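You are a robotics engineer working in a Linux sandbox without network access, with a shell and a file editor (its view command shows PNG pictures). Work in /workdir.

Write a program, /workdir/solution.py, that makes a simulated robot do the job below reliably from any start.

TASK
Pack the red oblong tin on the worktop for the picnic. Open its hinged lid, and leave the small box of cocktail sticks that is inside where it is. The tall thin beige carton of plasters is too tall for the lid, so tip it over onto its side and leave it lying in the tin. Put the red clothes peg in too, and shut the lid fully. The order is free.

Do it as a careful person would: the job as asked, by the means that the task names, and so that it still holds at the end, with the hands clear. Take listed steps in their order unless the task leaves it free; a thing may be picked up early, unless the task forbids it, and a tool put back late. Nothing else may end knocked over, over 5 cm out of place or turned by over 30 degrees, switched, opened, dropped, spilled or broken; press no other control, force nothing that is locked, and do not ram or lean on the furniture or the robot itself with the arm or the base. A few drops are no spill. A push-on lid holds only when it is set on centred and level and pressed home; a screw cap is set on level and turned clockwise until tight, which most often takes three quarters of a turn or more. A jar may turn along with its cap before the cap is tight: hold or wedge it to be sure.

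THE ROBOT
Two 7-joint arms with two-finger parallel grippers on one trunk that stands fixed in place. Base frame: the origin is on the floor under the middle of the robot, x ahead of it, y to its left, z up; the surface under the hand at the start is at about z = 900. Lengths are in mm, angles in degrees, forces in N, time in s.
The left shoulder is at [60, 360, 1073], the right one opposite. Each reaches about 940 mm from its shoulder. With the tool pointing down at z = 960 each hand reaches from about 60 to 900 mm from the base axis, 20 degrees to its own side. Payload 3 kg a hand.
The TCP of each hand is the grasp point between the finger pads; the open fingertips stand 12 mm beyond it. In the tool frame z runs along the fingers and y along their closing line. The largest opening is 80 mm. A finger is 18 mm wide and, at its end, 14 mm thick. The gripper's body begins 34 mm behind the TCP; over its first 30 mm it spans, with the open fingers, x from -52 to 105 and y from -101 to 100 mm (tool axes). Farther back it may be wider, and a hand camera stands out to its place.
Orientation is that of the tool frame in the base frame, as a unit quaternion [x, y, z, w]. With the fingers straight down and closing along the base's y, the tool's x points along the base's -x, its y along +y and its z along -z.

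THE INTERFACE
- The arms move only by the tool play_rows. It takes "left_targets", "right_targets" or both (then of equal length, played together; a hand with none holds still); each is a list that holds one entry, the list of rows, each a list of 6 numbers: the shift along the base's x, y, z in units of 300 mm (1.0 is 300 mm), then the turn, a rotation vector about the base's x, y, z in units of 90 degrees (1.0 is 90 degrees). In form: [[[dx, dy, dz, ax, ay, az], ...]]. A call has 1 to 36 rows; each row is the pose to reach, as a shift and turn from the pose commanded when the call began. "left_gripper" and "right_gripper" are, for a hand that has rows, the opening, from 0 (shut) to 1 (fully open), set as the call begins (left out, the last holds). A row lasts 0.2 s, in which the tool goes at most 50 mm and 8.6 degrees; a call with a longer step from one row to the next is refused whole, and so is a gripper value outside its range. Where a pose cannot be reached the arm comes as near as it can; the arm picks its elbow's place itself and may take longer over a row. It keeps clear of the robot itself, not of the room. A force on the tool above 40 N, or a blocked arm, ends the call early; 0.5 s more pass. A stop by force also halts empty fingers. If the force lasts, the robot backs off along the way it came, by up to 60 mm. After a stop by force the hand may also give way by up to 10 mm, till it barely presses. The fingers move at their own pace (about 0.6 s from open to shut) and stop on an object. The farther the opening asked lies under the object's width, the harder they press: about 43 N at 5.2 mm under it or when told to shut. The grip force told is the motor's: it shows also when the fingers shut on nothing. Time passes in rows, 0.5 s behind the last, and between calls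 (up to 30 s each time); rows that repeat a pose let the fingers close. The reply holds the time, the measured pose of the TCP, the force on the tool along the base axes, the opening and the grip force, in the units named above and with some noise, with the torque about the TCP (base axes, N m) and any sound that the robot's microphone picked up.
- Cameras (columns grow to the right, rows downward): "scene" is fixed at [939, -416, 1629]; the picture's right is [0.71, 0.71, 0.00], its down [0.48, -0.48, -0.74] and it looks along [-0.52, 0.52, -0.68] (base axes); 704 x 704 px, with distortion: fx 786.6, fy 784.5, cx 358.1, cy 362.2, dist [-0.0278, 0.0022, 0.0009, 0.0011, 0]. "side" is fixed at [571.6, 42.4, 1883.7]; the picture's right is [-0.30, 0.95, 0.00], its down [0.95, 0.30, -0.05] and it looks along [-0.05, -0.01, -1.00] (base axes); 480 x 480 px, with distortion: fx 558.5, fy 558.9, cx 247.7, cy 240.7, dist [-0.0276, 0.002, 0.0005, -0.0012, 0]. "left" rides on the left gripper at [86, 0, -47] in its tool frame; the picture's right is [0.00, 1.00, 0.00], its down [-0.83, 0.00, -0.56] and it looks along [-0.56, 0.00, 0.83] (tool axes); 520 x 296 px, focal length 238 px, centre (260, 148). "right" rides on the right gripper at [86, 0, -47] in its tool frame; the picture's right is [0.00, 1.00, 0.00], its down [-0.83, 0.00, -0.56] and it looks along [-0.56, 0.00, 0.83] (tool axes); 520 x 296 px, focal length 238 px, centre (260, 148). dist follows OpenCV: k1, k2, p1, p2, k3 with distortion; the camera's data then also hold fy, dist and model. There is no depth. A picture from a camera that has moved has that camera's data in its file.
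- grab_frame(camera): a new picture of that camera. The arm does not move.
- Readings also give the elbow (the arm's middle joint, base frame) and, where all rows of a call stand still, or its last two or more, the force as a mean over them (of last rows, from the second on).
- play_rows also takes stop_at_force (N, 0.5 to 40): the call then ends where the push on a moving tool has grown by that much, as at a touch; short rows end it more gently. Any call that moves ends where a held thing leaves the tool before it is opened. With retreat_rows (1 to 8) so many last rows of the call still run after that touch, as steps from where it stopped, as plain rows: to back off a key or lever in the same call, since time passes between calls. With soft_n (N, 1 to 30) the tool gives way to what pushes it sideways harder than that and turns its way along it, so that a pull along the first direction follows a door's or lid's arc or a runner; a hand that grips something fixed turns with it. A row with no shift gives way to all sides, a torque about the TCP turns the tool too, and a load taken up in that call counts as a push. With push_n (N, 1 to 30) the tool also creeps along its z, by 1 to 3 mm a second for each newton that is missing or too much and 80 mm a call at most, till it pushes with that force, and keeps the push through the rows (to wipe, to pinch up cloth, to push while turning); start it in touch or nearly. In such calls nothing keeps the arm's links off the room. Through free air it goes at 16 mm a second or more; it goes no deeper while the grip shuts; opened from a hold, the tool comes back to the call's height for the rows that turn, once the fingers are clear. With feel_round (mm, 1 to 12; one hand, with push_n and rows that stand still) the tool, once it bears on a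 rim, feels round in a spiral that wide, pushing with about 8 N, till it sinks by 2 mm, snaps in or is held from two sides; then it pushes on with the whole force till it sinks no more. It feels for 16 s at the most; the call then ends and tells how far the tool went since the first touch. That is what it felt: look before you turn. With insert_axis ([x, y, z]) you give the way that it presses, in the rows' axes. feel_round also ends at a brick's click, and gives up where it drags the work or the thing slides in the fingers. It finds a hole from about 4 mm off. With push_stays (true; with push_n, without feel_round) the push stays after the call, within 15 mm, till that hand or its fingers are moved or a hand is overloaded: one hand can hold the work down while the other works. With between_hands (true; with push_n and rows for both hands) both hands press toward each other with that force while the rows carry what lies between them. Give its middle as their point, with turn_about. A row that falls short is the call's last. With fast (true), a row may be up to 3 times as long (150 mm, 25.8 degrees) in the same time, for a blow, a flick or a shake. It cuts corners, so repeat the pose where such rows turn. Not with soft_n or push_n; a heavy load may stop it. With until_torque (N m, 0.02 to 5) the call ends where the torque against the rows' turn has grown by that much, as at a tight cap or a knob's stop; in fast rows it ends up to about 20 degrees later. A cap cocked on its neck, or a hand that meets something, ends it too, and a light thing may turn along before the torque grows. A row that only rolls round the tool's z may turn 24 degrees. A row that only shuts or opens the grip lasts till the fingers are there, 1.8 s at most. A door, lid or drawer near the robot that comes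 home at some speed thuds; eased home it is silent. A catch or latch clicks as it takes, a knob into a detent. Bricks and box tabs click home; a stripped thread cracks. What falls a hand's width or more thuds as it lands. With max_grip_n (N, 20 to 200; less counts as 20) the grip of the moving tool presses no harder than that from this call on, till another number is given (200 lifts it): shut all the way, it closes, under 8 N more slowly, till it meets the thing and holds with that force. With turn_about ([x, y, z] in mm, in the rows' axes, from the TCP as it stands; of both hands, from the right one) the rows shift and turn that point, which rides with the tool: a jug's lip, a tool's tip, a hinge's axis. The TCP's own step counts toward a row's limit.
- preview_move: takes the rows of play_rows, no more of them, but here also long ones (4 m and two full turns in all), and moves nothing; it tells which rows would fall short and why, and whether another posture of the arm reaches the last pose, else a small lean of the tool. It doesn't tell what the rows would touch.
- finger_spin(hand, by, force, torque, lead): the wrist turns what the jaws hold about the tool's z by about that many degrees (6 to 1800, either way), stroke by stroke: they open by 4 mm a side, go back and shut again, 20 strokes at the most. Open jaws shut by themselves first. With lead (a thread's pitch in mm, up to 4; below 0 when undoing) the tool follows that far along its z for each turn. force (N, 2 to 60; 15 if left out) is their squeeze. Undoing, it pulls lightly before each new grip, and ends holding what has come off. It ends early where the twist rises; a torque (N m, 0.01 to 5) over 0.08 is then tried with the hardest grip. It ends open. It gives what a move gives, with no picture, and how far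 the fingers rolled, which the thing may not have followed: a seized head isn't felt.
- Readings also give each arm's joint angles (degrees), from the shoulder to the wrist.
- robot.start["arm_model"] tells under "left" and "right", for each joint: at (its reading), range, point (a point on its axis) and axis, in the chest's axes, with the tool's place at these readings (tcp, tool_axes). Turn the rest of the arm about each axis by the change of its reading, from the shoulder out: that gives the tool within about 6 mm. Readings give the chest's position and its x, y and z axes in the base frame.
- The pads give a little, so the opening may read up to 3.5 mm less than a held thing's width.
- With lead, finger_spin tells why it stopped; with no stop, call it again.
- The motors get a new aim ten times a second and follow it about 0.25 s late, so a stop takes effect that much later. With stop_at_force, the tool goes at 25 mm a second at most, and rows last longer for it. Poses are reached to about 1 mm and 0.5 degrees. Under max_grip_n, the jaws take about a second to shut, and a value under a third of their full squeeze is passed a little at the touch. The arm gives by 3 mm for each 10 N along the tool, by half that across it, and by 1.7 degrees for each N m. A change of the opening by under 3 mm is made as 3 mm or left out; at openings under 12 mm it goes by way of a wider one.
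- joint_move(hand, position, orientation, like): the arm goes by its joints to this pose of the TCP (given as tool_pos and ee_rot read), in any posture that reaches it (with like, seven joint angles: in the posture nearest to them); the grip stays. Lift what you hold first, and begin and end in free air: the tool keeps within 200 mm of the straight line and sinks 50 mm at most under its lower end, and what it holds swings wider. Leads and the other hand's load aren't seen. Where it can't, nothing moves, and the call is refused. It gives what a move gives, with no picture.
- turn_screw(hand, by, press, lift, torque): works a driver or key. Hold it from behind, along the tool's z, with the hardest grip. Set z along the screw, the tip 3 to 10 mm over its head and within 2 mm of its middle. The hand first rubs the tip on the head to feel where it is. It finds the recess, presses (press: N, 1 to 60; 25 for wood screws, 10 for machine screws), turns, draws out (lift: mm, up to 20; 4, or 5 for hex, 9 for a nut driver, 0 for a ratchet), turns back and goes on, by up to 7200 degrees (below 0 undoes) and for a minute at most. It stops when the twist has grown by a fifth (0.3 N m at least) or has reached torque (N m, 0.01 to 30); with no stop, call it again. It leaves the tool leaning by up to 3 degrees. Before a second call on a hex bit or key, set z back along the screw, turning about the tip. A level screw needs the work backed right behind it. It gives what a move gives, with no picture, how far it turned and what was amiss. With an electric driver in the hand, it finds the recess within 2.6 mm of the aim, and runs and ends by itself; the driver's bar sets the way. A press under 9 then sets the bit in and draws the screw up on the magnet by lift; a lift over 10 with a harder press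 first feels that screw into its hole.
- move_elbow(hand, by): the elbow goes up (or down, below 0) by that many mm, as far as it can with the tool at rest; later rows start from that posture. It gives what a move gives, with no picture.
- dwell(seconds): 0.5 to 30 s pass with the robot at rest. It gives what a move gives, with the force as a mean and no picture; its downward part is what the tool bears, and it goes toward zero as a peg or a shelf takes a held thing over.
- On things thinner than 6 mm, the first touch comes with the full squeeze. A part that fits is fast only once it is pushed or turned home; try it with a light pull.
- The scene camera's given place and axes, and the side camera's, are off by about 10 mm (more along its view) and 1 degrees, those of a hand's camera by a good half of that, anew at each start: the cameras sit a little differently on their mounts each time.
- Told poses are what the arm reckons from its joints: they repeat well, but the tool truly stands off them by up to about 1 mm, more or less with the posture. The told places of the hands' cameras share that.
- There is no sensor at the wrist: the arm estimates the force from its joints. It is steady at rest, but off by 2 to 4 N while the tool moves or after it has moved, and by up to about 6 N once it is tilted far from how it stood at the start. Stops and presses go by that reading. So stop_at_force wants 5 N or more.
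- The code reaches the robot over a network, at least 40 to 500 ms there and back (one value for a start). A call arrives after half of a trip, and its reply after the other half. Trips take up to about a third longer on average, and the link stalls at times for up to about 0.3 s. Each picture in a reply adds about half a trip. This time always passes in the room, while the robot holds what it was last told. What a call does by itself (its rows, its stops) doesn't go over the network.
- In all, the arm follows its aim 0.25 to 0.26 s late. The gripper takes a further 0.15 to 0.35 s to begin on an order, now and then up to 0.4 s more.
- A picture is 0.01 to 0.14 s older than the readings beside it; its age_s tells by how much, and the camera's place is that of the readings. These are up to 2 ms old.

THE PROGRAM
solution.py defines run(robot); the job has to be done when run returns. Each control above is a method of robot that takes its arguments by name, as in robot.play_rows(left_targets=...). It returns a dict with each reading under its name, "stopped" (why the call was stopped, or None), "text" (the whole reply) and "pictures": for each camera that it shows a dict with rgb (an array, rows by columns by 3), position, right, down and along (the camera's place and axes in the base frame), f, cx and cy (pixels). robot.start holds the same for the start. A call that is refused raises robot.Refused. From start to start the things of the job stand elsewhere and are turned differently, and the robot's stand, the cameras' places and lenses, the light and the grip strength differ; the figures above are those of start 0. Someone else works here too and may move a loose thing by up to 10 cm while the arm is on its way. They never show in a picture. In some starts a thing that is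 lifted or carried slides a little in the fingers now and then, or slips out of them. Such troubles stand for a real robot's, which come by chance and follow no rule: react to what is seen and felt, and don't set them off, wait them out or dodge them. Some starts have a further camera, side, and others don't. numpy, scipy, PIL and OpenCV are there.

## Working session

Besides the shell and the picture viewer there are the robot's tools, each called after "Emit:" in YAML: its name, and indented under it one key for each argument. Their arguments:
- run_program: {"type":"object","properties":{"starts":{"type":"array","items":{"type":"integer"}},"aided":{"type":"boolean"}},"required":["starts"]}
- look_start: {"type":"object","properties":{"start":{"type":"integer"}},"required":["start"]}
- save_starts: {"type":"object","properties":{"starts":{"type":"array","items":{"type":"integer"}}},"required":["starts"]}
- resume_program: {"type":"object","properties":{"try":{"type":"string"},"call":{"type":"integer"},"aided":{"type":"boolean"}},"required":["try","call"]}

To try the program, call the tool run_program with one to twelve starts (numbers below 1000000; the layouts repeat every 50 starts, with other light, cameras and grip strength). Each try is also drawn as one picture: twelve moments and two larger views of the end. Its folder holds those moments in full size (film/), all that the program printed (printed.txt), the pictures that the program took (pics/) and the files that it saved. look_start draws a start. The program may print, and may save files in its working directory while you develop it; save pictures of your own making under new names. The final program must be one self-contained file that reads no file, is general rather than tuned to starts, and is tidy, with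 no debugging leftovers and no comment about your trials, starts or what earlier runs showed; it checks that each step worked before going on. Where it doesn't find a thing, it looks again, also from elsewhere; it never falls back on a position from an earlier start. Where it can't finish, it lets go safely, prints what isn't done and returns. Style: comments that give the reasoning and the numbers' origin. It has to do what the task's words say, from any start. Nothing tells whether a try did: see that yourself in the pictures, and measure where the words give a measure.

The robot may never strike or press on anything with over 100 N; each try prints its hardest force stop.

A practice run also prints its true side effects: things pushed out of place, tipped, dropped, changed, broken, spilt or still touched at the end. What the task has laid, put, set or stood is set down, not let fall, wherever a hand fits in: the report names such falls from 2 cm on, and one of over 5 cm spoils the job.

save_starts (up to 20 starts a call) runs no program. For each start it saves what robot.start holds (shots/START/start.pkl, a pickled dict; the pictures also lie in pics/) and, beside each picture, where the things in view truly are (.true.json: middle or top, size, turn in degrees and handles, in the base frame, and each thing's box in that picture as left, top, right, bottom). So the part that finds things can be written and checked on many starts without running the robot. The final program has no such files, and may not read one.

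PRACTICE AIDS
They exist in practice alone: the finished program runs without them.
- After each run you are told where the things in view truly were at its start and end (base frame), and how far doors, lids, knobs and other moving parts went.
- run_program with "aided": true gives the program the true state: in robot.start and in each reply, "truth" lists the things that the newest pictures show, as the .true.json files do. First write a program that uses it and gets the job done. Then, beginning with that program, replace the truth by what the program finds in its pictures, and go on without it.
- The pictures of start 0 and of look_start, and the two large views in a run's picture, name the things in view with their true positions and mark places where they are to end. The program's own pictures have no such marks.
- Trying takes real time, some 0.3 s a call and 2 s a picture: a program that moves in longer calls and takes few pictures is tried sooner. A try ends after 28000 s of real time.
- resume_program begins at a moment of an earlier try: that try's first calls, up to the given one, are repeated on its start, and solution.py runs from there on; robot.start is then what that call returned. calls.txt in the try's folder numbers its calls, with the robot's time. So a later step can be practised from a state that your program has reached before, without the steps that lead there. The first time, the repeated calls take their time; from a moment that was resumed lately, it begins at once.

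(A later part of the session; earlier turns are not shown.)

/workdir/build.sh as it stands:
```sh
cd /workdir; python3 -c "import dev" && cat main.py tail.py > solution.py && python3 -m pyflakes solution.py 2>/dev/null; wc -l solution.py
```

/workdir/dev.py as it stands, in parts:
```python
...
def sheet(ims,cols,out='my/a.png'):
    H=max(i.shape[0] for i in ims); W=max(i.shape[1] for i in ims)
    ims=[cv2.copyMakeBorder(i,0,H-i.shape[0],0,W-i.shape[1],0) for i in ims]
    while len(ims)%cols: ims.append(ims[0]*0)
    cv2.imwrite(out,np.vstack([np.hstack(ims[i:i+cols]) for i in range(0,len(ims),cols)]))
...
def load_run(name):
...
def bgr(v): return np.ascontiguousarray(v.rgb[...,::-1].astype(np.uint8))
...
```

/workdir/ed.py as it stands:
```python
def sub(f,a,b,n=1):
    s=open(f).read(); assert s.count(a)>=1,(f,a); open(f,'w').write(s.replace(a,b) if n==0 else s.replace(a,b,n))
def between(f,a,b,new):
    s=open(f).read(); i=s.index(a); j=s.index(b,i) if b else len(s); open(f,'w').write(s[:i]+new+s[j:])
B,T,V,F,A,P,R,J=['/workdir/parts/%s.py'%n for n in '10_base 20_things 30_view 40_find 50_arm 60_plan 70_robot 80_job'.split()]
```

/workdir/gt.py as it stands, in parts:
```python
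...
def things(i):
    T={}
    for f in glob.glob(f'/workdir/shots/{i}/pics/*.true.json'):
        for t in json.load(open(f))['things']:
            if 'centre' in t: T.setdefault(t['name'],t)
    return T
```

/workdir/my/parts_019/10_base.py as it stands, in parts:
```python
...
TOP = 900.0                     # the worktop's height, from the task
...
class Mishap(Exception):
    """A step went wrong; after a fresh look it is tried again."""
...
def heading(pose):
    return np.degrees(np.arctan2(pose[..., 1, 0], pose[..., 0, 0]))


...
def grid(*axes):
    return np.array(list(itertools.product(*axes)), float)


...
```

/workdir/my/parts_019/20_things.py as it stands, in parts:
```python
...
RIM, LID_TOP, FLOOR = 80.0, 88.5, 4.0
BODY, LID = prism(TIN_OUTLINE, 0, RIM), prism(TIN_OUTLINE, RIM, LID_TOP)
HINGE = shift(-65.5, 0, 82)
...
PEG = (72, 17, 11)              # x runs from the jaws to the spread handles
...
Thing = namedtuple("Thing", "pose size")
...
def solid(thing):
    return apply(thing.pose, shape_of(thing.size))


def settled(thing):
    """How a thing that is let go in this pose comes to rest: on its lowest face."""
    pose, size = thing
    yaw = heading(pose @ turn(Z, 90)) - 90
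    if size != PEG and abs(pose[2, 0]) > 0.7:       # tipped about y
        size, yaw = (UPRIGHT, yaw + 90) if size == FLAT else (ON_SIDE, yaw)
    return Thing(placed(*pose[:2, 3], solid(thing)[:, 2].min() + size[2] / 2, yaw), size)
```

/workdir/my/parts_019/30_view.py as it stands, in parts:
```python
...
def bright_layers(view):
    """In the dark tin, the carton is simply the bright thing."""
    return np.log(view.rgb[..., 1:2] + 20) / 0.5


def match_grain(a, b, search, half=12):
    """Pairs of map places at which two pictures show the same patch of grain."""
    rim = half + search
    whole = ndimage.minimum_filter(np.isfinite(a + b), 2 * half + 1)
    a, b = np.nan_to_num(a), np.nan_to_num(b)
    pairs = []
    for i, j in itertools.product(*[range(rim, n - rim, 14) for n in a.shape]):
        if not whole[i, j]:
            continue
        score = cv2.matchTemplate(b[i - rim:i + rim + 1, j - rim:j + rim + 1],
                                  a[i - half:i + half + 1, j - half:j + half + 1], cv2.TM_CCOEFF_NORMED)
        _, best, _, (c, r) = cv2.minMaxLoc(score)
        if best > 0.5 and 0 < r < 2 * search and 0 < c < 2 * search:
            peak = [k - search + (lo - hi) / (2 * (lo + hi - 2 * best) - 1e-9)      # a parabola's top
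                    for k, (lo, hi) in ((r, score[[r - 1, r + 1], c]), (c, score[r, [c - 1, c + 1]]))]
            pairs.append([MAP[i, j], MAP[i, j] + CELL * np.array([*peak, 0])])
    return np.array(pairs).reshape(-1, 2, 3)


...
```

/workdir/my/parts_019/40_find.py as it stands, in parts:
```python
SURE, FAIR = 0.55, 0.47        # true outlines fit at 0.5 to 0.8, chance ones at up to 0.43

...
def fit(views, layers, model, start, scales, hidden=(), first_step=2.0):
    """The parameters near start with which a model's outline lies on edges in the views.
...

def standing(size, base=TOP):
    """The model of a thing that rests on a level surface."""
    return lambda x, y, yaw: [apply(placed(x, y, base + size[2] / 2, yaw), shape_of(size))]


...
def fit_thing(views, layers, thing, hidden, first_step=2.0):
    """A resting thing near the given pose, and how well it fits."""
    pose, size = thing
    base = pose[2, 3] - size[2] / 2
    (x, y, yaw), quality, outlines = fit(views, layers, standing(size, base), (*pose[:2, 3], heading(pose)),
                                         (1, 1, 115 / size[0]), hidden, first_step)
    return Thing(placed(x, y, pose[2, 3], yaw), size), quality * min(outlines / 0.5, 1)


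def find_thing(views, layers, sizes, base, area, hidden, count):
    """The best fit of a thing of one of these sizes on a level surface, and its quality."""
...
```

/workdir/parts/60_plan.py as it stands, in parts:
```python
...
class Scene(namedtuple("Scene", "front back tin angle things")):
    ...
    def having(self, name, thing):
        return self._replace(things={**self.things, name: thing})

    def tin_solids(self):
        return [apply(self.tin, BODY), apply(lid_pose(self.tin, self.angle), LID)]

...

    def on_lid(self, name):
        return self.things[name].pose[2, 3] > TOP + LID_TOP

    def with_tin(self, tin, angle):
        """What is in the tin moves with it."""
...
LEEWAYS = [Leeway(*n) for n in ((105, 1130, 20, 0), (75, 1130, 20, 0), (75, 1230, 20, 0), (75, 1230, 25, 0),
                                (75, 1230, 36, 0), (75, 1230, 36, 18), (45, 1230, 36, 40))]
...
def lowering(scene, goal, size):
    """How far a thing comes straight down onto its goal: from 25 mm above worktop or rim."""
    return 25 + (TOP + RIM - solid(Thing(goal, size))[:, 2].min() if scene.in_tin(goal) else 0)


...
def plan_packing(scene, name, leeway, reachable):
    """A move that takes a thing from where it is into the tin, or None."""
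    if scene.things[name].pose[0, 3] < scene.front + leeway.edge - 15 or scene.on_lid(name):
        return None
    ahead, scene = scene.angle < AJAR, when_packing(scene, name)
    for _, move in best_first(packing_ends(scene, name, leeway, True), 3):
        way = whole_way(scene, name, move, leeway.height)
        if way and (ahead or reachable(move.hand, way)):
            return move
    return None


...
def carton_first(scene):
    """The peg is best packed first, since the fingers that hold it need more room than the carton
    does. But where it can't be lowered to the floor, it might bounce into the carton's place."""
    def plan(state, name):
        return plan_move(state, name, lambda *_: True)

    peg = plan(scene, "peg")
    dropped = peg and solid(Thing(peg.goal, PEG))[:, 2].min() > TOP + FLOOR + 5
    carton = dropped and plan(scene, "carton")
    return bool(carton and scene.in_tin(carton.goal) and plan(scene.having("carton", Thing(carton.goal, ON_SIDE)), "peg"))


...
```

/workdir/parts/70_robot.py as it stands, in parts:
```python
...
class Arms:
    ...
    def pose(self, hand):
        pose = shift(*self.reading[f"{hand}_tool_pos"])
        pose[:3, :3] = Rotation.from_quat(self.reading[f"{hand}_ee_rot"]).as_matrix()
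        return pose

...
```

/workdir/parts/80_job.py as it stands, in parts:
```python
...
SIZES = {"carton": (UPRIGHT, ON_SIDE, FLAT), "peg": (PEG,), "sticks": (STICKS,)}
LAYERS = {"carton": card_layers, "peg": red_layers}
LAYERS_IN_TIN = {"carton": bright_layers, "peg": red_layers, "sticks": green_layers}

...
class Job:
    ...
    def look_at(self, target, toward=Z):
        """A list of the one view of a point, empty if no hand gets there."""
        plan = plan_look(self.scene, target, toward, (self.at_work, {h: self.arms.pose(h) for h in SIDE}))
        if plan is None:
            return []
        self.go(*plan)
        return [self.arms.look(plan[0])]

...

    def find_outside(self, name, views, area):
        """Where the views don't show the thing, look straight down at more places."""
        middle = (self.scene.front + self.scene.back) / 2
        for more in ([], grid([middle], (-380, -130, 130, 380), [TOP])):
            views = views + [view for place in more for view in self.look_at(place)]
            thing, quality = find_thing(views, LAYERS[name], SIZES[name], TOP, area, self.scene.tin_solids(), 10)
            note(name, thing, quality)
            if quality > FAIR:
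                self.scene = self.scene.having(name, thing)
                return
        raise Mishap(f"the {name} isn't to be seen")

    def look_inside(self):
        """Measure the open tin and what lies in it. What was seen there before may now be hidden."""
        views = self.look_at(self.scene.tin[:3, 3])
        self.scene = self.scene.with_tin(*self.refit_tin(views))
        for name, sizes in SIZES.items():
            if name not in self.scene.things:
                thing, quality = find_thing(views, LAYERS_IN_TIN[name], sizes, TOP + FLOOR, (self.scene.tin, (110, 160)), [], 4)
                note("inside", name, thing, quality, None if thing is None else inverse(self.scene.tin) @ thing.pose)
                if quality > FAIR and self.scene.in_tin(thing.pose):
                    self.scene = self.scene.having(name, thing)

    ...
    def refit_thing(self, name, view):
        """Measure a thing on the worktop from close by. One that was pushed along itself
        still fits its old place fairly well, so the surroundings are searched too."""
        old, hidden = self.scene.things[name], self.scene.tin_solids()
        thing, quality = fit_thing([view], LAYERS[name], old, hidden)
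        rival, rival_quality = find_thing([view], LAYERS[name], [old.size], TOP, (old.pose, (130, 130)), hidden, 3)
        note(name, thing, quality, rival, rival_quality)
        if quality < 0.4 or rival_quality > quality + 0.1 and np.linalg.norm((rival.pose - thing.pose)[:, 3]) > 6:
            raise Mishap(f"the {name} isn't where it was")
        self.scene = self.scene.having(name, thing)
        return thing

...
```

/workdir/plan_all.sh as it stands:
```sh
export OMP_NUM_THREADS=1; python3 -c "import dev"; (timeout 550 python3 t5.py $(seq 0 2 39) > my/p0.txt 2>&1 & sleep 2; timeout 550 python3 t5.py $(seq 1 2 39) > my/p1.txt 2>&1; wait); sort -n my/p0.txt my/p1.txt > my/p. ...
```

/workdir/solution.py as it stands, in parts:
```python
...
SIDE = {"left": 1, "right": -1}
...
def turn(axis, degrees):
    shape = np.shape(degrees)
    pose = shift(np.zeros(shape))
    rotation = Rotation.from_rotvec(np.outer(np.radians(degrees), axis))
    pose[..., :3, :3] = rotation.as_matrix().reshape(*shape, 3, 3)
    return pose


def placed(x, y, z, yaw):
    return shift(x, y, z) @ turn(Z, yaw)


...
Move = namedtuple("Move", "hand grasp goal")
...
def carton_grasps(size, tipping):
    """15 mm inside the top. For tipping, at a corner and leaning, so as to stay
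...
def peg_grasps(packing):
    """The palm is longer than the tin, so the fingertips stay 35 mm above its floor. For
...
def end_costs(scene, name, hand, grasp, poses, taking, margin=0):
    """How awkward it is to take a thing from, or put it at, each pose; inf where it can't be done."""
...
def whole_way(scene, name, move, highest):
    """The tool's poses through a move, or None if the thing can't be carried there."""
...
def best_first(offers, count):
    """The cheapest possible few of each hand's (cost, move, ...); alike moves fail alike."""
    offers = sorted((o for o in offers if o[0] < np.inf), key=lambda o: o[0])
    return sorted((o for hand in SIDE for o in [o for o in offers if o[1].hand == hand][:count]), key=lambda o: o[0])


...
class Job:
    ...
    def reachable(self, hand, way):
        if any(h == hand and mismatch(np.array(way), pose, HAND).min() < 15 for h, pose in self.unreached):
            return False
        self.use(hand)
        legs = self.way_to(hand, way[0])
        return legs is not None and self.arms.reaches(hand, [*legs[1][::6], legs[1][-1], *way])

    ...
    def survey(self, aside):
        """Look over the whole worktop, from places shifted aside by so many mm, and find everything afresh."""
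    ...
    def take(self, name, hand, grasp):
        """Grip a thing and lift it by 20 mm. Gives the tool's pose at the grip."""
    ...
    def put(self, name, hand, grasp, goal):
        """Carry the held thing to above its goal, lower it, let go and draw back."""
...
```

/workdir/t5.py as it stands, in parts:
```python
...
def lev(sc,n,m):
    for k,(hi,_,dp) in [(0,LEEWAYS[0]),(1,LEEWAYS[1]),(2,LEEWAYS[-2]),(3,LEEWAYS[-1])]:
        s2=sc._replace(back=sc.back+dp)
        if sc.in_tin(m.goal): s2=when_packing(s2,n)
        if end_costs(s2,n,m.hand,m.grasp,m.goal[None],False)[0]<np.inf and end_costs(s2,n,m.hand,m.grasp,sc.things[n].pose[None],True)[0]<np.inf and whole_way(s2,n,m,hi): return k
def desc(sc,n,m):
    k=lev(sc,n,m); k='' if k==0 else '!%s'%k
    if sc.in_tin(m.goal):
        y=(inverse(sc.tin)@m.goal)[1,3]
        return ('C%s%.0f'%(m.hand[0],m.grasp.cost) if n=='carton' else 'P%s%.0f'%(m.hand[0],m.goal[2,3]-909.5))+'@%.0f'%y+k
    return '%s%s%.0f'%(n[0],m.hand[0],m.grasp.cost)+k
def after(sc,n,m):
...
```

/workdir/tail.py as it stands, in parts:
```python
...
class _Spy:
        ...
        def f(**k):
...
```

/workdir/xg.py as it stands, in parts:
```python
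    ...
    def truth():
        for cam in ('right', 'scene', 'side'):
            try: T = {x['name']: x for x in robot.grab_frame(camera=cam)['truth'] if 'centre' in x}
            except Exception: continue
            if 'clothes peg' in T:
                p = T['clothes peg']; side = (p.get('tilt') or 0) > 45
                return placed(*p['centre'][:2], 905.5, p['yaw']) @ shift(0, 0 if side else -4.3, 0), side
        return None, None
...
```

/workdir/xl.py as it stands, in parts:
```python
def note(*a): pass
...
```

```bash
cd /workdir; python3 - <<'E'
from ed import *
between(J,'    def find_outside(','    def look_inside','''    def find_outside(self, name, views, area):
        """Where the views don't show the thing, look straight down at more places. What
        has slipped while it was carried across the shut tin may lie on the lid."""
        middle, tin = (self.scene.front + self.scene.back) / 2, self.scene.tin
        searches = [([], TOP, area), (grid([middle], (-380, -130, 130, 380), [TOP]), TOP, area)]
        searches += [([tin[:3, 3]], ON_LID, (tin, (130, 180)))] * (self.scene.angle == 0)
        for places, base, area in searches:
            views = views + [view for place in places for view in self.look_at(place)]
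            layers, hidden = self.sight(name, base)
            thing, quality = find_thing(views, layers, SIZES[name], base, area, hidden, 10)
            note(name, thing, quality)
            if quality > FAIR:
                self.scene = self.scene.having(name, thing)
                return
        raise Mishap(f"the {name} isn't to be seen")

    def sight(self, name, base):
        """The layers that show a thing resting at this height, and what may hide it."""
        return (lid_layers, []) if base > TOP + RIM else (LAYERS[name], self.scene.tin_solids())

''')
sub(J,'''        old, hidden = self.scene.things[name], self.scene.tin_solids()
        thing, quality = fit_thing([view], LAYERS[name], old, hidden)
        rival, rival_quality = find_thing([view], LAYERS[name], [old.size], TOP, (old.pose, (130, 130)), hidden, 3)
''','''        old = self.scene.things[name]
        layers, hidden = self.sight(name, base_of(old))
        thing, quality = fit_thing([view], layers, old, hidden)
        rival, rival_quality = find_thing([view], layers, [old.size], base_of(old), (old.pose, (130, 130)), hidden, 3)
''')
sub(T,'''def settled(''','''def base_of(thing):
    return solid(thing)[:, 2].min()


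def settled(''')
sub(T,"solid(thing)[:, 2].min() + size[2] / 2","base_of(thing) + size[2] / 2")
sub(T,'''BODY, LID =''','''ON_LID = TOP + LID_TOP + 1.5    # with a margin, as the fingers must not press on the lid
BODY, LID =''')
sub(P,"solid(Thing(goal, size))[:, 2].min()","base_of(Thing(goal, size))")
sub(P,"solid(Thing(peg.goal, PEG))[:, 2].min()","base_of(Thing(peg.goal, PEG))")
sub(P,'''
    def on_lid(self, name):
        return self.things[name].pose[2, 3] > TOP + LID_TOP
''','')
sub(P,'''    if scene.things[name].pose[0, 3] < scene.front + leeway.edge - 15 or scene.on_lid(name):
''','''    x, _, z = scene.things[name].pose[:3, 3]
    if x < scene.front + leeway.edge - 15 or z > ON_LID:
''')
sub(F,'''    base = pose[2, 3] - size[2] / 2
    (x, y, yaw), quality, outlines = fit(views, layers, standing(size, base), (*pose[:2, 3], heading(pose)),''','''    (x, y, yaw), quality, outlines = fit(views, layers, standing(size, base_of(thing)), (*pose[:2, 3], heading(pose)),''')
sub(F,'def standing(size, base=TOP)','def standing(size, base)')
sub(V,'''def match_grain(''','''def lid_layers(view):
    """Even the peg is a brighter red than the lid."""
    return np.log(view.rgb[..., :1] + 20) / 0.3


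def match_grain(''')
sub('t5.py','for k,(hi,_,dp) in [(0,LEEWAYS[0]),(1,LEEWAYS[1])','for k,(_,hi,_,dp) in [(0,LEEWAYS[0]),(1,LEEWAYS[2])')
sub('t5.py',"return '%s%s%.0f'%(n[0],m.hand[0],m.grasp.cost)+k","return '%s%s%.0f'%(n[0],m.hand[0],m.grasp.cost)+k+('e%.0f'%(m.goal[0,3]-sc.front) if m.goal[0,3]-sc.front<100 else '')")
E
grep -n "standing(" parts/*.py; sed -i 's/timeout 550/timeout 1500/g' plan_all.sh; time sh plan_all.sh; cut -c1-200 my/p.txt
```

```text
parts/40_find.py:82:def standing(size, base):
parts/40_find.py:125:    (x, y, yaw), quality, outlines = fit(views, layers, standing(size, base_of(thing)), (*pose[:2, 3], heading(pose)),
0 (595 -84 52) cr10 pr16 l-10/180 r0/0 r0/0 | Pl19@18 Cl0@-36 8s
1 (703 23 -175) cl0 pr11 l10/0 l20/0 l30/180 | Pl19@18 Cl0@-36 6s
2 (626 -14 -96) cl0 pr21 l-10/0 l-10/0 l-10/0 | Pr19@18 Cr0@-36 | Pr19@-18 Cr0@36 30s
3 (698 -178 67) cl10 pr60!2 r0/0 r-10/0 r0/0 | Pr34@27!1 Cr23@-12 28s
4 (566 -116 -164) cl0 l0/0 r-10/180 r0/0 | Pr19@18 cr0 Cr0@-36 35s
5 (590 23 -171) cl10 l-10/0 l0/0 l10/0 | Pr19@18 Cl0@-36 8s
6 (707 175 -84) cl5e75 cr0 pr3 l-10/0 l-10/0 l-10/0 | Pl19@18 Cl23@-36 | Pl19@-18 Cl23@12 31s
7 (656 -20 77) cl10 pr30 pl26 r-10/0 r-10/0 r-10/0 | Pl19@18 Cl0@-36 14s
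8 (628 70 -146) cl0 pr60!2 l-10/0 l0/0 l10/0 | Pr19@18 Cl0@-36 11s
9 (562 -197 -6) cl10 pr8 r0/0 r0/0 l-10/0 | Pr19@18 Cr5@-36 9s
10 (682 -53 15) cr10 pl12e75 r-10/0 r-10/0 l-10/0 | Cl0@24 Pr34@-27 | Cl0@36 Pr34@-27 46s
11 (597 67 7) cl10 pr21 l0/0 l-10/0 l0/0 | Pr19@18 Cl5@-36 7s
12 (576 58 -176) cl0 pr8 l-10/0 l0/0 l0/0 | Pr19@18 Cl0@-36 6s
13 (593 -261 172) cl10 pr17 r-10/0 r-10/0 r0/0 | Pr19@18 Cr0@-36 10s
14 (627 34 36) cl5 l0/0 l-10/0 l-10/180 | Pr19@18 Cl5@-36 | Pr19@-18 Cl0@36 9s
15 (614 -118 -85) cr5 pr26 r-10/180 r-10/180 l-10/0 | Pr19@18 Cr0@-36 17s
16 (682 -39 -122) cr10 pr26 r0/180 r20/180 r20/180 | Pr19@18 Cr0@-36 29s
17 (660 -53 -86) cr0 pr3 r-10/180 l-20/0 l-10/0 | Pr19@18 Cr0@-36 14s
18 (659 58 172) cl5 pl3 l0/0 l10/0 l20/0 | Pl19@18 Cl0@-36 | Pl19@-18 Cl0@36 12s
19 (670 -54 -101) cl10 r0/180 r10/180 l-10/0 | Pr19@18 Cr0@-36 17s
20 (663 69 -18) cl0 l-10/0 l0/0 l0/0 | Pr19@0 Cl5@-36 7s
21 (577 46 -173) cl5 pr8 l-10/0 l0/0 l0/0 | Pr19@18 Cl0@-36 7s
22 (653 -20 -122) cr10 pr30!3 pr26 l-10/0 l-10/0 l10/0 | Pr19@18 Cr0@-36 | Pr19@-18 Cr0@36 24s
23 (673 104 -55) cl0 pr16 l-10/0 l-10/0 l0/0 | Pr19@-9 Cr0@-36 7s
24 (703 33 22) cl5 l-10/0 l-10/0 l-10/0 | pr3 Pl19@27 Cl5@0 10s
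25 (651 38 127) cl10 pr8 l0/180 l10/180 r30/0 | Pr19@18 Cl0@-36 8s
26 (566 9 -180) cl10 pr8 l-10/0 l0/0 r10/0 | Pr19@18 Cl0@-36 | Pr19@-18 Cl0@36 11s
27 (639 128 -88) cl0 pr8 l0/0 l-10/0 l0/0 | Pr19@9 Cr0@-36 19s
28 (605 62 145) cl10 pr8 l-10/180 l0/180 r20/0 | Pr19@18 Cl0@-36 9s
29 (621 44 -131) cl5 pl12 l-10/0 l-10/0 l0/0 | Pr19@18 cl5 Cl0@-36 52s
30 (668 -67 -11) cl0 pl65e75 r-10/0 r-10/0 l-10/0 | pr8 Pr19@-45 Cl14@-12 | pr8 Pr20@-18 Cl14@36 17s
31 (565 -141 -91) cl10 pr3 l-10/0 l-10/0 l-10/0 | Pr19@18 Cr5@-36 7s
32 (629 -94 -161) cr5 pr11 r-10/180 r10/180 r10/0 | Pr19@18 Cl9@-36 7s
33 (603 -65 47) cl10 l-10/180 l-10/180 l0/180 | Pr19@18 Cl0@-36 7s
34 (676 -96 -125) cl5 r0/180 r10/180 r20/180 | Pr19@18 Cr0@-36 | Pr19@-18 Cr0@12 12s
35 (620 -89 -122) cr10 r-10/180 r0/180 r10/180 | Pr19@18 Cr0@-36 31s
36 (661 74 -2) cl5 pr3 l0/0 l-10/0 l0/0 | Pl20@18 Cl9@-36 5s
37 (594 -114 132) cl0 pr60 pr8 r-10/0 r-10/0 r-10/0 | Pr19@18 Cl0@-36 32s
38 (689 12 19) cl0 pr21 l-10/0 l-10/0 l-10/0 | Pr19@27 Cl5@0 | Pr19@-9 Cl0@36 11s
39 (637 -119 82) cl5 pr26!3 pr26 r0/0 r-10/0 r0/0 | Pl19@18 Cl5@-24 8s
real	5m32.825s
user	10m29.272s
sys	0m6.699s
```

```bash
cd /workdir; cat > tail_lid.py <<'E'

_work = Job.work
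def _lid_first(self):
    self.survey(0)
    sc = self.scene
    name = 'peg' if sc.things['peg'].pose[1, 3] > -300 and sc.tin[1, 3] < 0 else 'carton'
    pose, size = sc.things[name]
    after = size[::-1] if name == 'carton' else size
    rests = placed(sc.tin[0, 3] + 8, sc.tin[1, 3] + 12, ON_LID + 2 + after[2] / 2, np.arange(0, 360, 22.5))
    offers = []
    for grasp in (peg_grasps(False) if name == 'peg' else carton_grasps(size, True)):
        for hand in SIDE:
            c = grasp.cost + end_costs(sc, name, hand, grasp, pose[None], True)[0]
            goals = rests @ turn(Y, -90) @ turn(Z, 180 * (grasp.hold[0, 3] < 0)) if name == 'carton' else rests
            if c < np.inf:
                cs = c + end_costs(sc, name, hand, grasp, goals, False)
                offers.append((cs.min(), Move(hand, grasp, goals[np.argmin(cs)])))
    for _, m in best_first(offers, 5):
        way = whole_way(sc, name, m, 1230)
        if way and self.reachable(m.hand, way):
            self.take(name, m.hand, m.grasp); self.put(name, *m); note('ON LID', name); break
    _work(self)
Job.work = _lid_first
E
sh build.sh; cat tail_lid.py >> solution.py
```

```text
1475 solution.py
```

Emit:
run_program:
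  starts: [112,133,117,121]
  aided: true

```text
start 112: the program ran to its end; ended at 472 s after 193 calls; force stops 0; side effects: none; picture: runs/020_start112/film.png
truly, at the start (base frame, mm): crackers tin lid middle [575.0, 58.0, 985.0], turned to -0.0 degrees (shut 0.0, open 105.0); fabric plasters box middle [677.0, 399.0, 955.0], turned -92.0 degrees; clothes peg middle [581.0, -122.0, 905.0], turned 142.0 degrees; crackers tin middle [576.0, 58.0, 940.0], turned -86.0 degrees; clothes peg jaw middle [587.0, -115.0, 905.0], turned to -0.0 degrees (shut 0.0, open 17.0); juice glass middle [840.0, -120.0, 945.0], turned 0.0 degrees
truly, at the end (base frame, mm): crackers tin lid middle [572.0, 57.0, 985.0], turned to -0.0 degrees (shut 0.0, open 105.0); fabric plasters box middle [569.0, 93.0, 939.0], turned 52.0 degrees; clothes peg middle [560.0, 37.0, 909.0], turned 11.0 degrees; crackers tin middle [573.0, 57.0, 940.0], turned -87.0 degrees
truly, parts that move: crackers tin lid turns from 0 (shut) to 105 (open) degrees: -0 at the start, -0 to 105 on the way, -0 at the end; clothes peg jaw turns from 0 (shut) to 17 (open) degrees: -0 at the start, -0 to -0 on the way, -0 at the end; coffee mill crank turns from 0 (shut) to 360 (open) degrees: 0 at the start, 0 to 0 on the way, 0 at the end; linen top drawer slides from 0 (shut) to 380 (open) mm: 0 at the start, 0 to 0 on the way, 0 at the end; coffee mill drawer slides from 0 (shut) to 75 (open) mm: -0 at the start, -0 to -0 on the way, -0 at the end; egg boiler switch turns from 0 (shut) to 30 (open) degrees: -0 at the start, -0 to -0 on the way, -0 at the end; egg boiler lid turns from 0 (shut) to 92 (open) degrees: -0 at the start, -0 to -0 on the way, -0 at the end;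 baking drawer slides from 0 (shut) to 380 (open) mm: 0 at the start, 0 to 0 on the way, 0 at the end

start 133: the program ran to its end; ended at 563 s after 236 calls; force stops 0; side effects: none; picture: runs/020_start133/film.png
truly, at the start (base frame, mm): crackers tin lid middle [603.0, -65.0, 985.0], turned to -0.0 degrees (shut 0.0, open 105.0); fabric plasters box middle [719.0, 383.0, 955.0], turned -100.0 degrees; clothes peg middle [601.0, -264.0, 905.0], turned 113.0 degrees; crackers tin middle [603.0, -65.0, 940.0], turned 137.0 degrees; clothes peg jaw middle [609.0, -261.0, 905.0], turned to -0.0 degrees (shut 0.0, open 17.0)
truly, at the end (base frame, mm): crackers tin lid middle [606.0, -63.0, 985.0], turned to -0.0 degrees (shut 0.0, open 105.0); fabric plasters box middle [632.0, -87.0, 939.0], turned -85.0 degrees; clothes peg middle [602.0, -38.0, 909.0], turned 50.0 degrees; crackers tin middle [605.0, -64.0, 940.0], turned 137.0 degrees
truly, parts that move: crackers tin lid turns from 0 (shut) to 105 (open) degrees: -0 at the start, -0 to 105 on the way, -0 at the end; clothes peg jaw turns from 0 (shut) to 17 (open) degrees: -0 at the start, -0 to 1.9 on the way, -0 at the end; coffee mill crank turns from 0 (shut) to 360 (open) degrees: 0 at the start, 0 to 0 on the way, 0 at the end; citrus press lever turns from -75 (shut) to 0 (open) degrees: -75 at the start, -75 to -75 on the way, -75 at the end; egg boiler switch turns from 0 (shut) to 30 (open) degrees: -0 at the start, -0 to -0 on the way, -0 at the end; coffee mill drawer slides from 0 (shut) to 75 (open) mm: -0 at the start, -0 to -0 on the way, -0 at the end
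Looking again: the peg isn't where it was.

start 117: the program ran to its end; ended at 986 s after 358 calls; force stops 0; side effects: none; picture: runs/020_start117/film.png
truly, at the start (base frame, mm): crackers tin lid middle [660.0, -54.0, 985.0], turned to -0.0 degrees (shut 0.0, open 105.0); fabric plasters box middle [639.0, 269.0, 955.0], turned 179.0 degrees; clothes peg middle [584.0, -196.0, 905.0], turned -99.0 degrees; crackers tin middle [660.0, -53.0, 940.0], turned 4.0 degrees; clothes peg jaw middle [576.0, -193.0, 905.0], turned to -0.0 degrees (shut 0.0, open 17.0)
truly, at the end (base frame, mm): crackers tin lid middle [660.0, -56.0, 985.0], turned to -0.0 degrees (shut 0.0, open 105.0); fabric plasters box middle [624.0, -59.0, 939.0], turned -72.0 degrees; clothes peg middle [677.0, -67.0, 909.0], turned 95.0 degrees; crackers tin middle [660.0, -56.0, 940.0], turned 4.0 degrees
truly, parts that move: crackers tin lid turns from 0 (shut) to 105 (open) degrees: -0 at the start, -0 to 104.9 on the way, -0 at the end; clothes peg jaw turns from 0 (shut) to 17 (open) degrees: -0 at the start, -0 to -0 on the way, -0 at the end; linen top drawer slides from 0 (shut) to 380 (open) mm: 0 at the start, 0 to 0 on the way, 0 at the end; tub drawer slides from 0 (shut) to 380 (open) mm: 0 at the start, 0 to 0 on the way, 0 at the end; linen second drawer slides from 0 (shut) to 380 (open) mm: 0 at the start, 0 to 0 on the way, 0 at the end; coffee mill drawer slides from 0 (shut) to 75 (open) mm: -0 at the start, -0 to -0 on the way, -0 at the end; egg boiler switch turns from 0 (shut) to 30 (open) degrees: -0 at the start, -0 to -0 on the way, -0 at the end
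Looking again: the peg isn't to be seen.
Looking again: the peg isn't to be seen.
Looking again: the peg isn't to be seen.
Looking again: the peg isn't to be seen.
Looking again: the peg isn't to be seen.

start 121: the program ran to its end; ended at 442 s after 165 calls; force stops 0; side effects: none; picture: runs/020_start121/film.png
truly, at the start (base frame, mm): crackers tin lid middle [576.0, 46.0, 985.0], turned to -0.0 degrees (shut 0.0, open 105.0); fabric plasters box middle [553.0, 234.0, 955.0], turned 30.0 degrees; clothes peg middle [557.0, -464.0, 905.0], turned -146.0 degrees; crackers tin middle [577.0, 46.0, 940.0], turned -83.0 degrees
truly, at the end (base frame, mm): crackers tin lid middle [655.0, 57.0, 1045.0], turned to 104.3 degrees (shut 0.0, open 105.0); fabric plasters box middle [670.0, -119.0, 935.0], turned 135.0 degrees; crackers tin top [572.0, 46.0, 904.0], turned -82.0 degrees; clothes peg middle [630.0, -342.0, 905.0], turned 178.0 degrees; crackers tin middle [572.0, 46.0, 940.0], turned -82.0 degrees; cocktail sticks box middle [581.0, -17.0, 916.0], turned 8.0 degrees; orange half middle [860.0, 10.0, 929.0], turned 0.0 degrees; linen top drawer middle [710.0, -51.0, 770.0], slid to 0.0 (shut 0.0, open 380.0); orange half middle [860.0, -70.0, 929.0], turned 0.0 degrees; fruit board middle [860.0, -30.0, 905.0], turned 0.0 degrees; milk jug middle [840.0, 202.0, 955.0], turned 130.0 degrees; clothes peg jaw middle [632.0, -333.0, 905.0], turned to -0.0 degrees (shut 0.0, open 17.0); juice glass middle [840.0, -220.0, 945.0], turned 0.0 degrees
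truly, parts that move: crackers tin lid turns from 0 (shut) to 105 (open) degrees: -0 at the start, -0 to 104.3 on the way, 104.3 at the end; clothes peg jaw turns from 0 (shut) to 17 (open) degrees: -0 at the start, -0 to -0 on the way, -0 at the end; coffee mill crank turns from 0 (shut) to 360 (open) degrees: 0 at the start, 0 to 0 on the way, 0 at the end; citrus press lever turns from -75 (shut) to 0 (open) degrees: -75 at the start, -75 to -75 on the way, -75 at the end; linen top drawer slides from 0 (shut) to 380 (open) mm: 0 at the start, 0 to 0 on the way, 0 at the end; baking drawer slides from 0 (shut) to 380 (open) mm: 0 at the start, 0 to 0 on the way, 0 at the end; milk frother button slides from 0 (shut) to 3 (open) mm: -0 at the start, -0 to -0 on the way, -0 at the end; coffee mill drawer slides from 0 (shut) to 75 (open) mm: -0 at the start, -0 to -0 on the way, -0 at the end
Looking again: the peg isn't in the fingers as it should be.
CRASH ^^^^^^^^^^^
  File "solution.py", line 1166, in find_outside
    searches += [([tin[:3, 3]], ON_LID, (tin, (130, 180)))] * (self.scene.angle == 0)
                ~~~~~~~~~~~~~~~~~~~~~~~~~~~~~~~~~~~~~~~~~~~~^~~~~~~~~~~~~~~~~~~~~~~~~
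TypeError: can't multiply sequence by non-int of type 'numpy.bool'
```

```bash
cd /workdir; python3 - <<'E'
from ed import *
sub(J,'''        searches += [([tin[:3, 3]], ON_LID, (tin, (130, 180)))] * (self.scene.angle == 0)
''','''        if self.scene.angle == 0:
            searches.append(([tin[:3, 3]], ON_LID, (tin, (130, 180))))
''')
E
for s in 112 133 117; do grep -A16 "ON LID" runs/020_start$s/log.txt | cut -c1-150; done; python3 - <<'E'
from dev import *
ims=[]
for r in ('020_start133','020_start117'):
    V,C=load_run(r)
    k=[i for i,v in enumerate(V) if 'find_outside' in v.where][4]
    j=[i for i,v in enumerate(V) if i>k and 'take' in v.where and np.linalg.norm((v.tool-v.scene.tin)[:2,3])<90][0]
    for v in (V[k-6],V[k],V[j]): ims.append(bgr(v))
    print(r,k,j,V[k].truth['clothes peg']['centre'],V[k].truth['clothes peg']['yaw'])
sheet(ims,3)
print([(n,o['text'][-420:]) for n,k,o in C if n=='joint_move'][:1])
E
```

```text
  114 v11 ON LID carton
  153 v19 tin (575.2 58.0 900.0|-176.9 p-0.0) 0.00 0.50
  153 v19 carton (820.9 -278.3 935.0|89.7 p-0.0)h70 0.46
  199 v23 carton (821.5 -298.3 955.0|99.0 p-0.0)h110 0.40
  217 v24 carton (582.4 70.1 1025.0|44.7 p-0.0)h70 0.66
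  217 v24 peg (583.3 -117.6 905.5|142.1 p-0.0)h11 0.66
  217 v24 lettering [None 0.05]
  217 v24 move carton left (666.0 240.0 935.0|45.0 p-0.0) 0.00 (666.0 240.0 955.0|-135.0 p0.0)
  230 v25 carton (583.4 70.6 1025.0|44.7 p-0.0)h70 0.86 (574.4 61.7 1025.0|44.7 p-0.0)h70 0.68
  239 v26 width 24.40 25
  240 v27 width 24.40 25
  246 v28 width 24.40 25
  246 v28 call 88 STOP {}
  248 v28 put short 1.41 STOP
  254 v29 carton (665.0 240.8 935.0|45.3 p-0.0)h70 0.83 (664.8 240.4 935.0|45.3 p-0.0)h70 0.82
  261 v29 move peg right (621.0 -120.0 905.5|135.0 p-0.0) 8.00 (625.2 -124.2 915.6|-45.0 p20.0)
  266 v30 peg (582.3 -116.1 905.5|142.1 p-0.0)h11 0.58 (582.4 -116.2 905.5|142.1 p-0.0)h11 0.58
   93 v11 ON LID peg
  131 v19 tin (603.2 -64.4 900.0|-133.5 p-0.0) 0.00 0.61
  131 v19 carton (718.7 383.1 955.0|80.4 p-0.0)h110 0.68
  131 v19 peg (813.5 -388.3 905.5|84.4 p-0.0)h11 0.04
  185 v23 peg (809.5 561.3 905.5|-80.1 p-0.0)h11 0.04
  192 v24 peg (609.4 -48.7 995.5|112.9 p-0.0)h11 0.61
  192 v24 lettering [None 0.23]
  192 v24 move carton left (668.0 80.0 935.0|-45.0 p-90.0) 10.00 (639.7 108.3 955.0|-45.0 p-75.0)
  198 v25 carton (719.0 383.1 955.0|80.0 p-0.0)h110 0.67 (719.3 384.4 955.0|80.4 p-0.0)h110 0.66
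  208 v26 width 24.30 25
  210 v27 width 24.30 25
  228 v28 width 24.30 25
  230 v28 put short 1.02 None
  236 v29 carton (669.0 79.8 935.0|-44.7 p-0.0)h70 0.82 (647.0 101.6 935.0|135.0 p-0.0)h70 0.57
  244 v29 move peg right (623.0 -240.0 905.5|157.5 p-0.0) 8.00 (628.5 -242.3 915.6|-22.5 p20.0)
  250 v30 peg (616.9 -43.9 995.5|113.7 p-0.0)h11 0.19 (584.3 -131.3 995.5|156.7 p-0.0)h11 0.42
  250 v30 MISHAP the peg isn't where it was
  104 v11 ON LID peg
  146 v19 tin (659.9 -53.2 900.0|94.2 p-0.0) 0.00 0.67
  146 v19 carton (639.0 269.8 955.0|-1.2 p-0.0)h110 0.61
  146 v19 peg (862.2 605.4 905.5|91.3 p-0.0)h11 0.03
  201 v23 peg (880.7 -341.4 905.5|-48.9 p-0.0)h11 0.05
  208 v24 peg (667.9 -41.5 995.5|0.0 p-0.0)h11 0.45
  208 v24 MISHAP the peg isn't to be seen
  251 v32 tin (659.9 -53.7 900.0|94.0 p-0.0) 0.00 0.67
  251 v32 carton (639.0 269.8 955.0|-1.6 p-0.0)h110 0.61
  251 v32 peg (865.7 -405.5 905.5|-85.6 p-0.0)h11 0.04
  299 v36 peg (873.0 -406.2 905.5|-103.9 p-0.0)h11 0.04
  305 v37 peg (667.4 -41.7 995.5|0.0 p-0.0)h11 0.45
  305 v37 MISHAP the peg isn't to be seen
  352 v45 tin (659.9 -53.5 900.0|94.0 p-0.0) 0.00 0.65
  352 v45 carton (638.8 269.5 955.0|-1.2 p-0.0)h110 0.61
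  352 v45 peg (869.9 600.3 905.5|72.3 p-0.0)h11 0.05
  397 v49 peg (882.2 -392.8 905.5|-92.4 p-0.0)h11 0.04
020_start133 24 30 [607.0, -56.0, 994.0] 113.0
020_start117 24 95 [668.0, -38.0, 994.0] 0.0
[('joint_move', ' 264.0, 1380.9]\nright_tool_pos: [420.7, -500.2, 1249.7]\nright_ee_rot: [-0.381, 0.924, 0.0, 0.002]\nright_contact_force: [0.0, 1.0, -0.6]\nright_wrist_torque: [-0.11, 0.02, 0.05]\nright_width: 79.7\nright_grip_force: 0.0\nright_joint angles: [-16.3, -30.4, -3.7, 122.4, -1.7, 87.9, -64.3]\nright_elbow: [-27.0, -340.1, 1387.1]\nchest position: [-0.1, -0.1, 1073.0]\nchest axes: [[1.0, 0.0, 0.0], [0.0, 1.0, 0.0], [0.0, 0.0, 1.0]]')]
```

View /workdir/my/a.png

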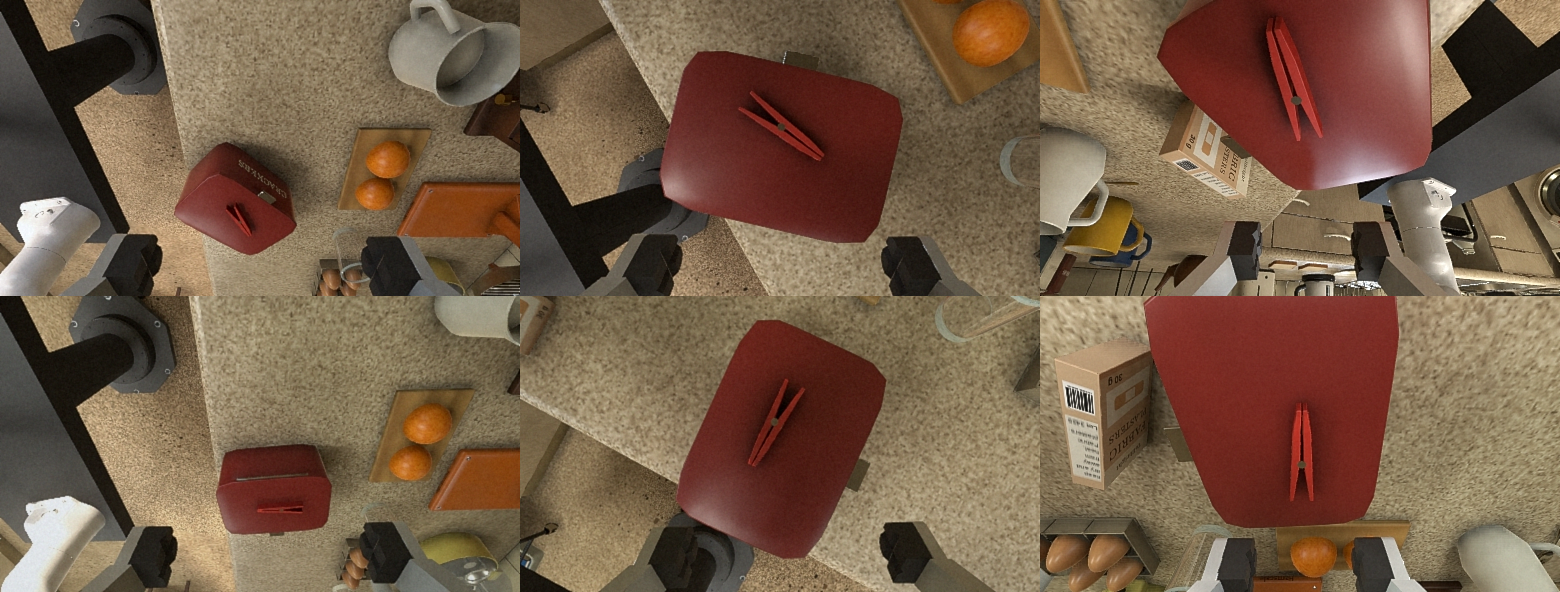

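```bash
cd /workdir; python3 - <<'E'
from dev import *
def L(k): return lambda v: np.log(np.maximum(v.rgb[...,:1]-v.rgb[...,1:2],0)+20)/k
for r,name,tn in (('020_start133','peg','clothes peg'),('020_start117','peg','clothes peg'),('020_start112','carton','fabric plasters box'),('020_start121','carton','fabric plasters box')):
    V,C=load_run(r)
    ks=[i for i,v in enumerate(V) if 'find_outside' in v.where]
    k=ks[4]; tin=V[k].scene.tin
    js=[i for i,v in enumerate(V) if i>k and 'take' in v.where and np.linalg.norm((v.tool-v.scene.tin)[:2,3])<110][:1]
    print(r,V[k].truth[tn]['centre'],V[k].truth[tn]['yaw'])
    for lay in ((L(.3),L(.2),L(.12)) if name=='peg' else (bright_layers,)):
        t,q=find_thing(V[k-12:k+1],lay,SIZES[name],ON_LID,(tin,(130,180)),[],10); out='  %s %.0f q%.2f'%(t.pose[:2,3],heading(t.pose),q)
        t0,q0=find_thing(V[:8],lay,SIZES[name],ON_LID,(tin,(130,180)),[],10); out+=' empty %.2f'%q0
        for j in js:
            a,q=fit_thing([V[j]],lay,t,[]); b,p=find_thing([V[j]],lay,[t.size],ON_LID,(t.pose,(130,130)),[],3)
            out+=' | %s %.0f q%.2f rival %s q%.2f'%(a.pose[:2,3],heading(a.pose),q,b.pose[:2,3],p)
        print(out)
E
```

```text
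020_start133 [607.0, -56.0, 994.0] 113.0
  [611.36 -52.93] 113 q0.69 empty 0.26 | [605.86 -54.43] 120 q0.26 rival [633.2  -90.64] q0.76
  [611.36 -52.93] 113 q0.78 empty 0.29 | [613.36 -45.43] 120 q0.28 rival [633.2  -90.64] q0.86
  [598.35 -23.56] -66 q0.58 empty 0.33 | [599.1  -25.56] -70 q0.44 rival [656.2  -11.18] q0.59
020_start117 [668.0, -38.0, 994.0] 0.0
  [668.15 -41.71] 0 q0.56 empty 0.23 | [668.4  -41.96] 0 q0.77 rival [703.94 -42.08] q0.34
  [667.9  -41.71] 0 q0.69 empty 0.27 | [668.15 -41.96] 0 q0.87 rival [704.94 -42.08] q0.46
  [667.9  -41.71] 1 q0.82 empty 0.34 | [667.9  -41.71] 1 q0.93 rival [704.94 -42.08] q0.60
020_start112 [583.0, 70.0, 1024.0] 50.0
  [583.49  71.14] 45 q0.69 empty 0.08 | [583.24  70.64] 45 q0.84 rival [574.75  62.24] q0.67
020_start121 [584.0, 57.0, 1024.0] -134.0
  [583.39  57.01] 46 q0.68 empty 0.15 | [583.39  58.26] 46 q0.79 rival [574.75  49.29] q0.60
```

```bash
cd /workdir; python3 - <<'E'
from ed import *
between(V,'def lid_layers','def match_grain','''def lid_layers(view):
    """The peg is a stronger red than the lid; the lid's gloss adds to red and green alike."""
    return np.log(np.maximum(view.rgb[..., :1] - view.rgb[..., 1:2], 0) + 20) / 0.2


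''')
sub(V,'"""In the dark tin, the carton is simply the bright thing."""','"""In or on the dark tin, the carton is simply the bright thing."""')
sub(J,'LAYERS_IN_TIN =','LAYERS_ON_LID = {"carton": bright_layers, "peg": lid_layers}\nLAYERS_IN_TIN =')
sub(J,'(lid_layers, []) if','(LAYERS_ON_LID[name], []) if')
between(J,'        for places, base, area in searches:','    def sight','''        best = None, FAIR
        for places, base, area in searches:
            if best[1] < SURE:
                views = views + [view for place in places for view in self.look_at(place)]
                layers, hidden = self.sight(name, base)
                best = max(best, find_thing(views, layers, SIZES[name], base, area, hidden, 10), key=lambda f: f[1])
                note(name, *best)
        if best[0] is None:
            raise Mishap(f"the {name} isn't to be seen")
        self.scene = self.scene.having(name, best[0])

''')
E
sh build.sh; grep -h " carton (\| peg (" runs/01[789]*/log.txt | grep -v "move\|inside" | awk 'NF==8{print $3,$NF}' | sort -k1,1 -k2n | awk '{a[$1]=a[$1]" "$2} END{for(k in a) print k, a[k]}'; grep -B6 -A3 MISHAP runs/020_start121/log.txt | cut -c1-170
```

```text
1478 solution.py
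carton  0.36 0.37 0.38 0.38 0.39 0.39 0.39 0.40 0.40 0.41 0.41 0.41 0.41 0.42 0.42 0.42 0.42 0.42 0.43 0.43 0.43 0.45 0.45 0.45 0.54 0.55 0.55 0.57 0.57 0.57 0.58 0.58 0.58 0.59 0.59 0.60 0.60 0.60 0.61 0.61 0.61 0.61 0.62 0.62 0.63 0.63 0.63 0.63 0.63 0.63 0.63 0.64 0.64 0.65 0.65 0.65 0.65 0.66 0.66 0.66 0.67 0.67 0.67 0.67 0.68 0.68 0.68 0.68 0.68 0.68 0.69 0.70 0.71 0.71 0.71 0.72 0.73 0.73 0.74 0.74 0.74 0.74 0.75 0.76 0.76 0.76 0.77 0.77 0.81
peg  0.60 0.62 0.62 0.63 0.64 0.64 0.65 0.65 0.65 0.65 0.66 0.66 0.67 0.67 0.67 0.67 0.68 0.68 0.68 0.68 0.68 0.69 0.69 0.69 0.69 0.69 0.70 0.70 0.70 0.70 0.70 0.70 0.70 0.70 0.71 0.71 0.71 0.72 0.72 0.73 0.73 0.74 0.74 0.74 0.74 0.75 0.75 0.75 0.75 0.76 0.76 0.76 0.76 0.77 0.77 0.77 0.77 0.77
  345 v36 push short 1.12 None
  349 v37 tin (571.5 45.5 900.0|-172.5 p-0.0) 103.10 0.60
  349 v37 inside sticks (580.8 -19.9 916.5|14.0 p-0.0)h25 0.72 (-0.7 66.0 16.5|-173.5 p-0.0)
  356 v37 move peg right (565.9 26.6 928.2|-172.5 p33.0) 0 (584.8 29.1 952.1|-172.5 p7.0)
  360 v38 peg (626.0 -280.2 905.5|179.6 p-0.0)h11 0.73 (626.0 -280.2 905.5|179.6 p-0.0)h11 0.73
  370 v39 width 0.00 10
  377 v39 MISHAP the peg isn't in the fingers as it should be
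  414 v47 tin (572.5 45.9 900.0|-172.5 p-0.0) 102.65 0.57
  442 v48 tin (571.5 44.9 900.0|-172.5 p-0.0) 103.25 0.61
  442 v48 inside carton (609.5 -32.6 916.5|9.1 p-0.0)h25 0.19 (-27.5 81.9 16.5|-178.4 p-0.0)
```

```bash
cd /workdir; python3 - <<'E'
from ed import *
sub(F,'SURE, FAIR = 0.55, 0.47        # true outlines fit at 0.5 to 0.8, chance ones at up to 0.43','SURE, FAIR = 0.55, 0.48         # true outlines fit at 0.5 to 0.8, chance ones at up to 0.46')
E
sh build.sh
```

```text
1478 solution.py
```

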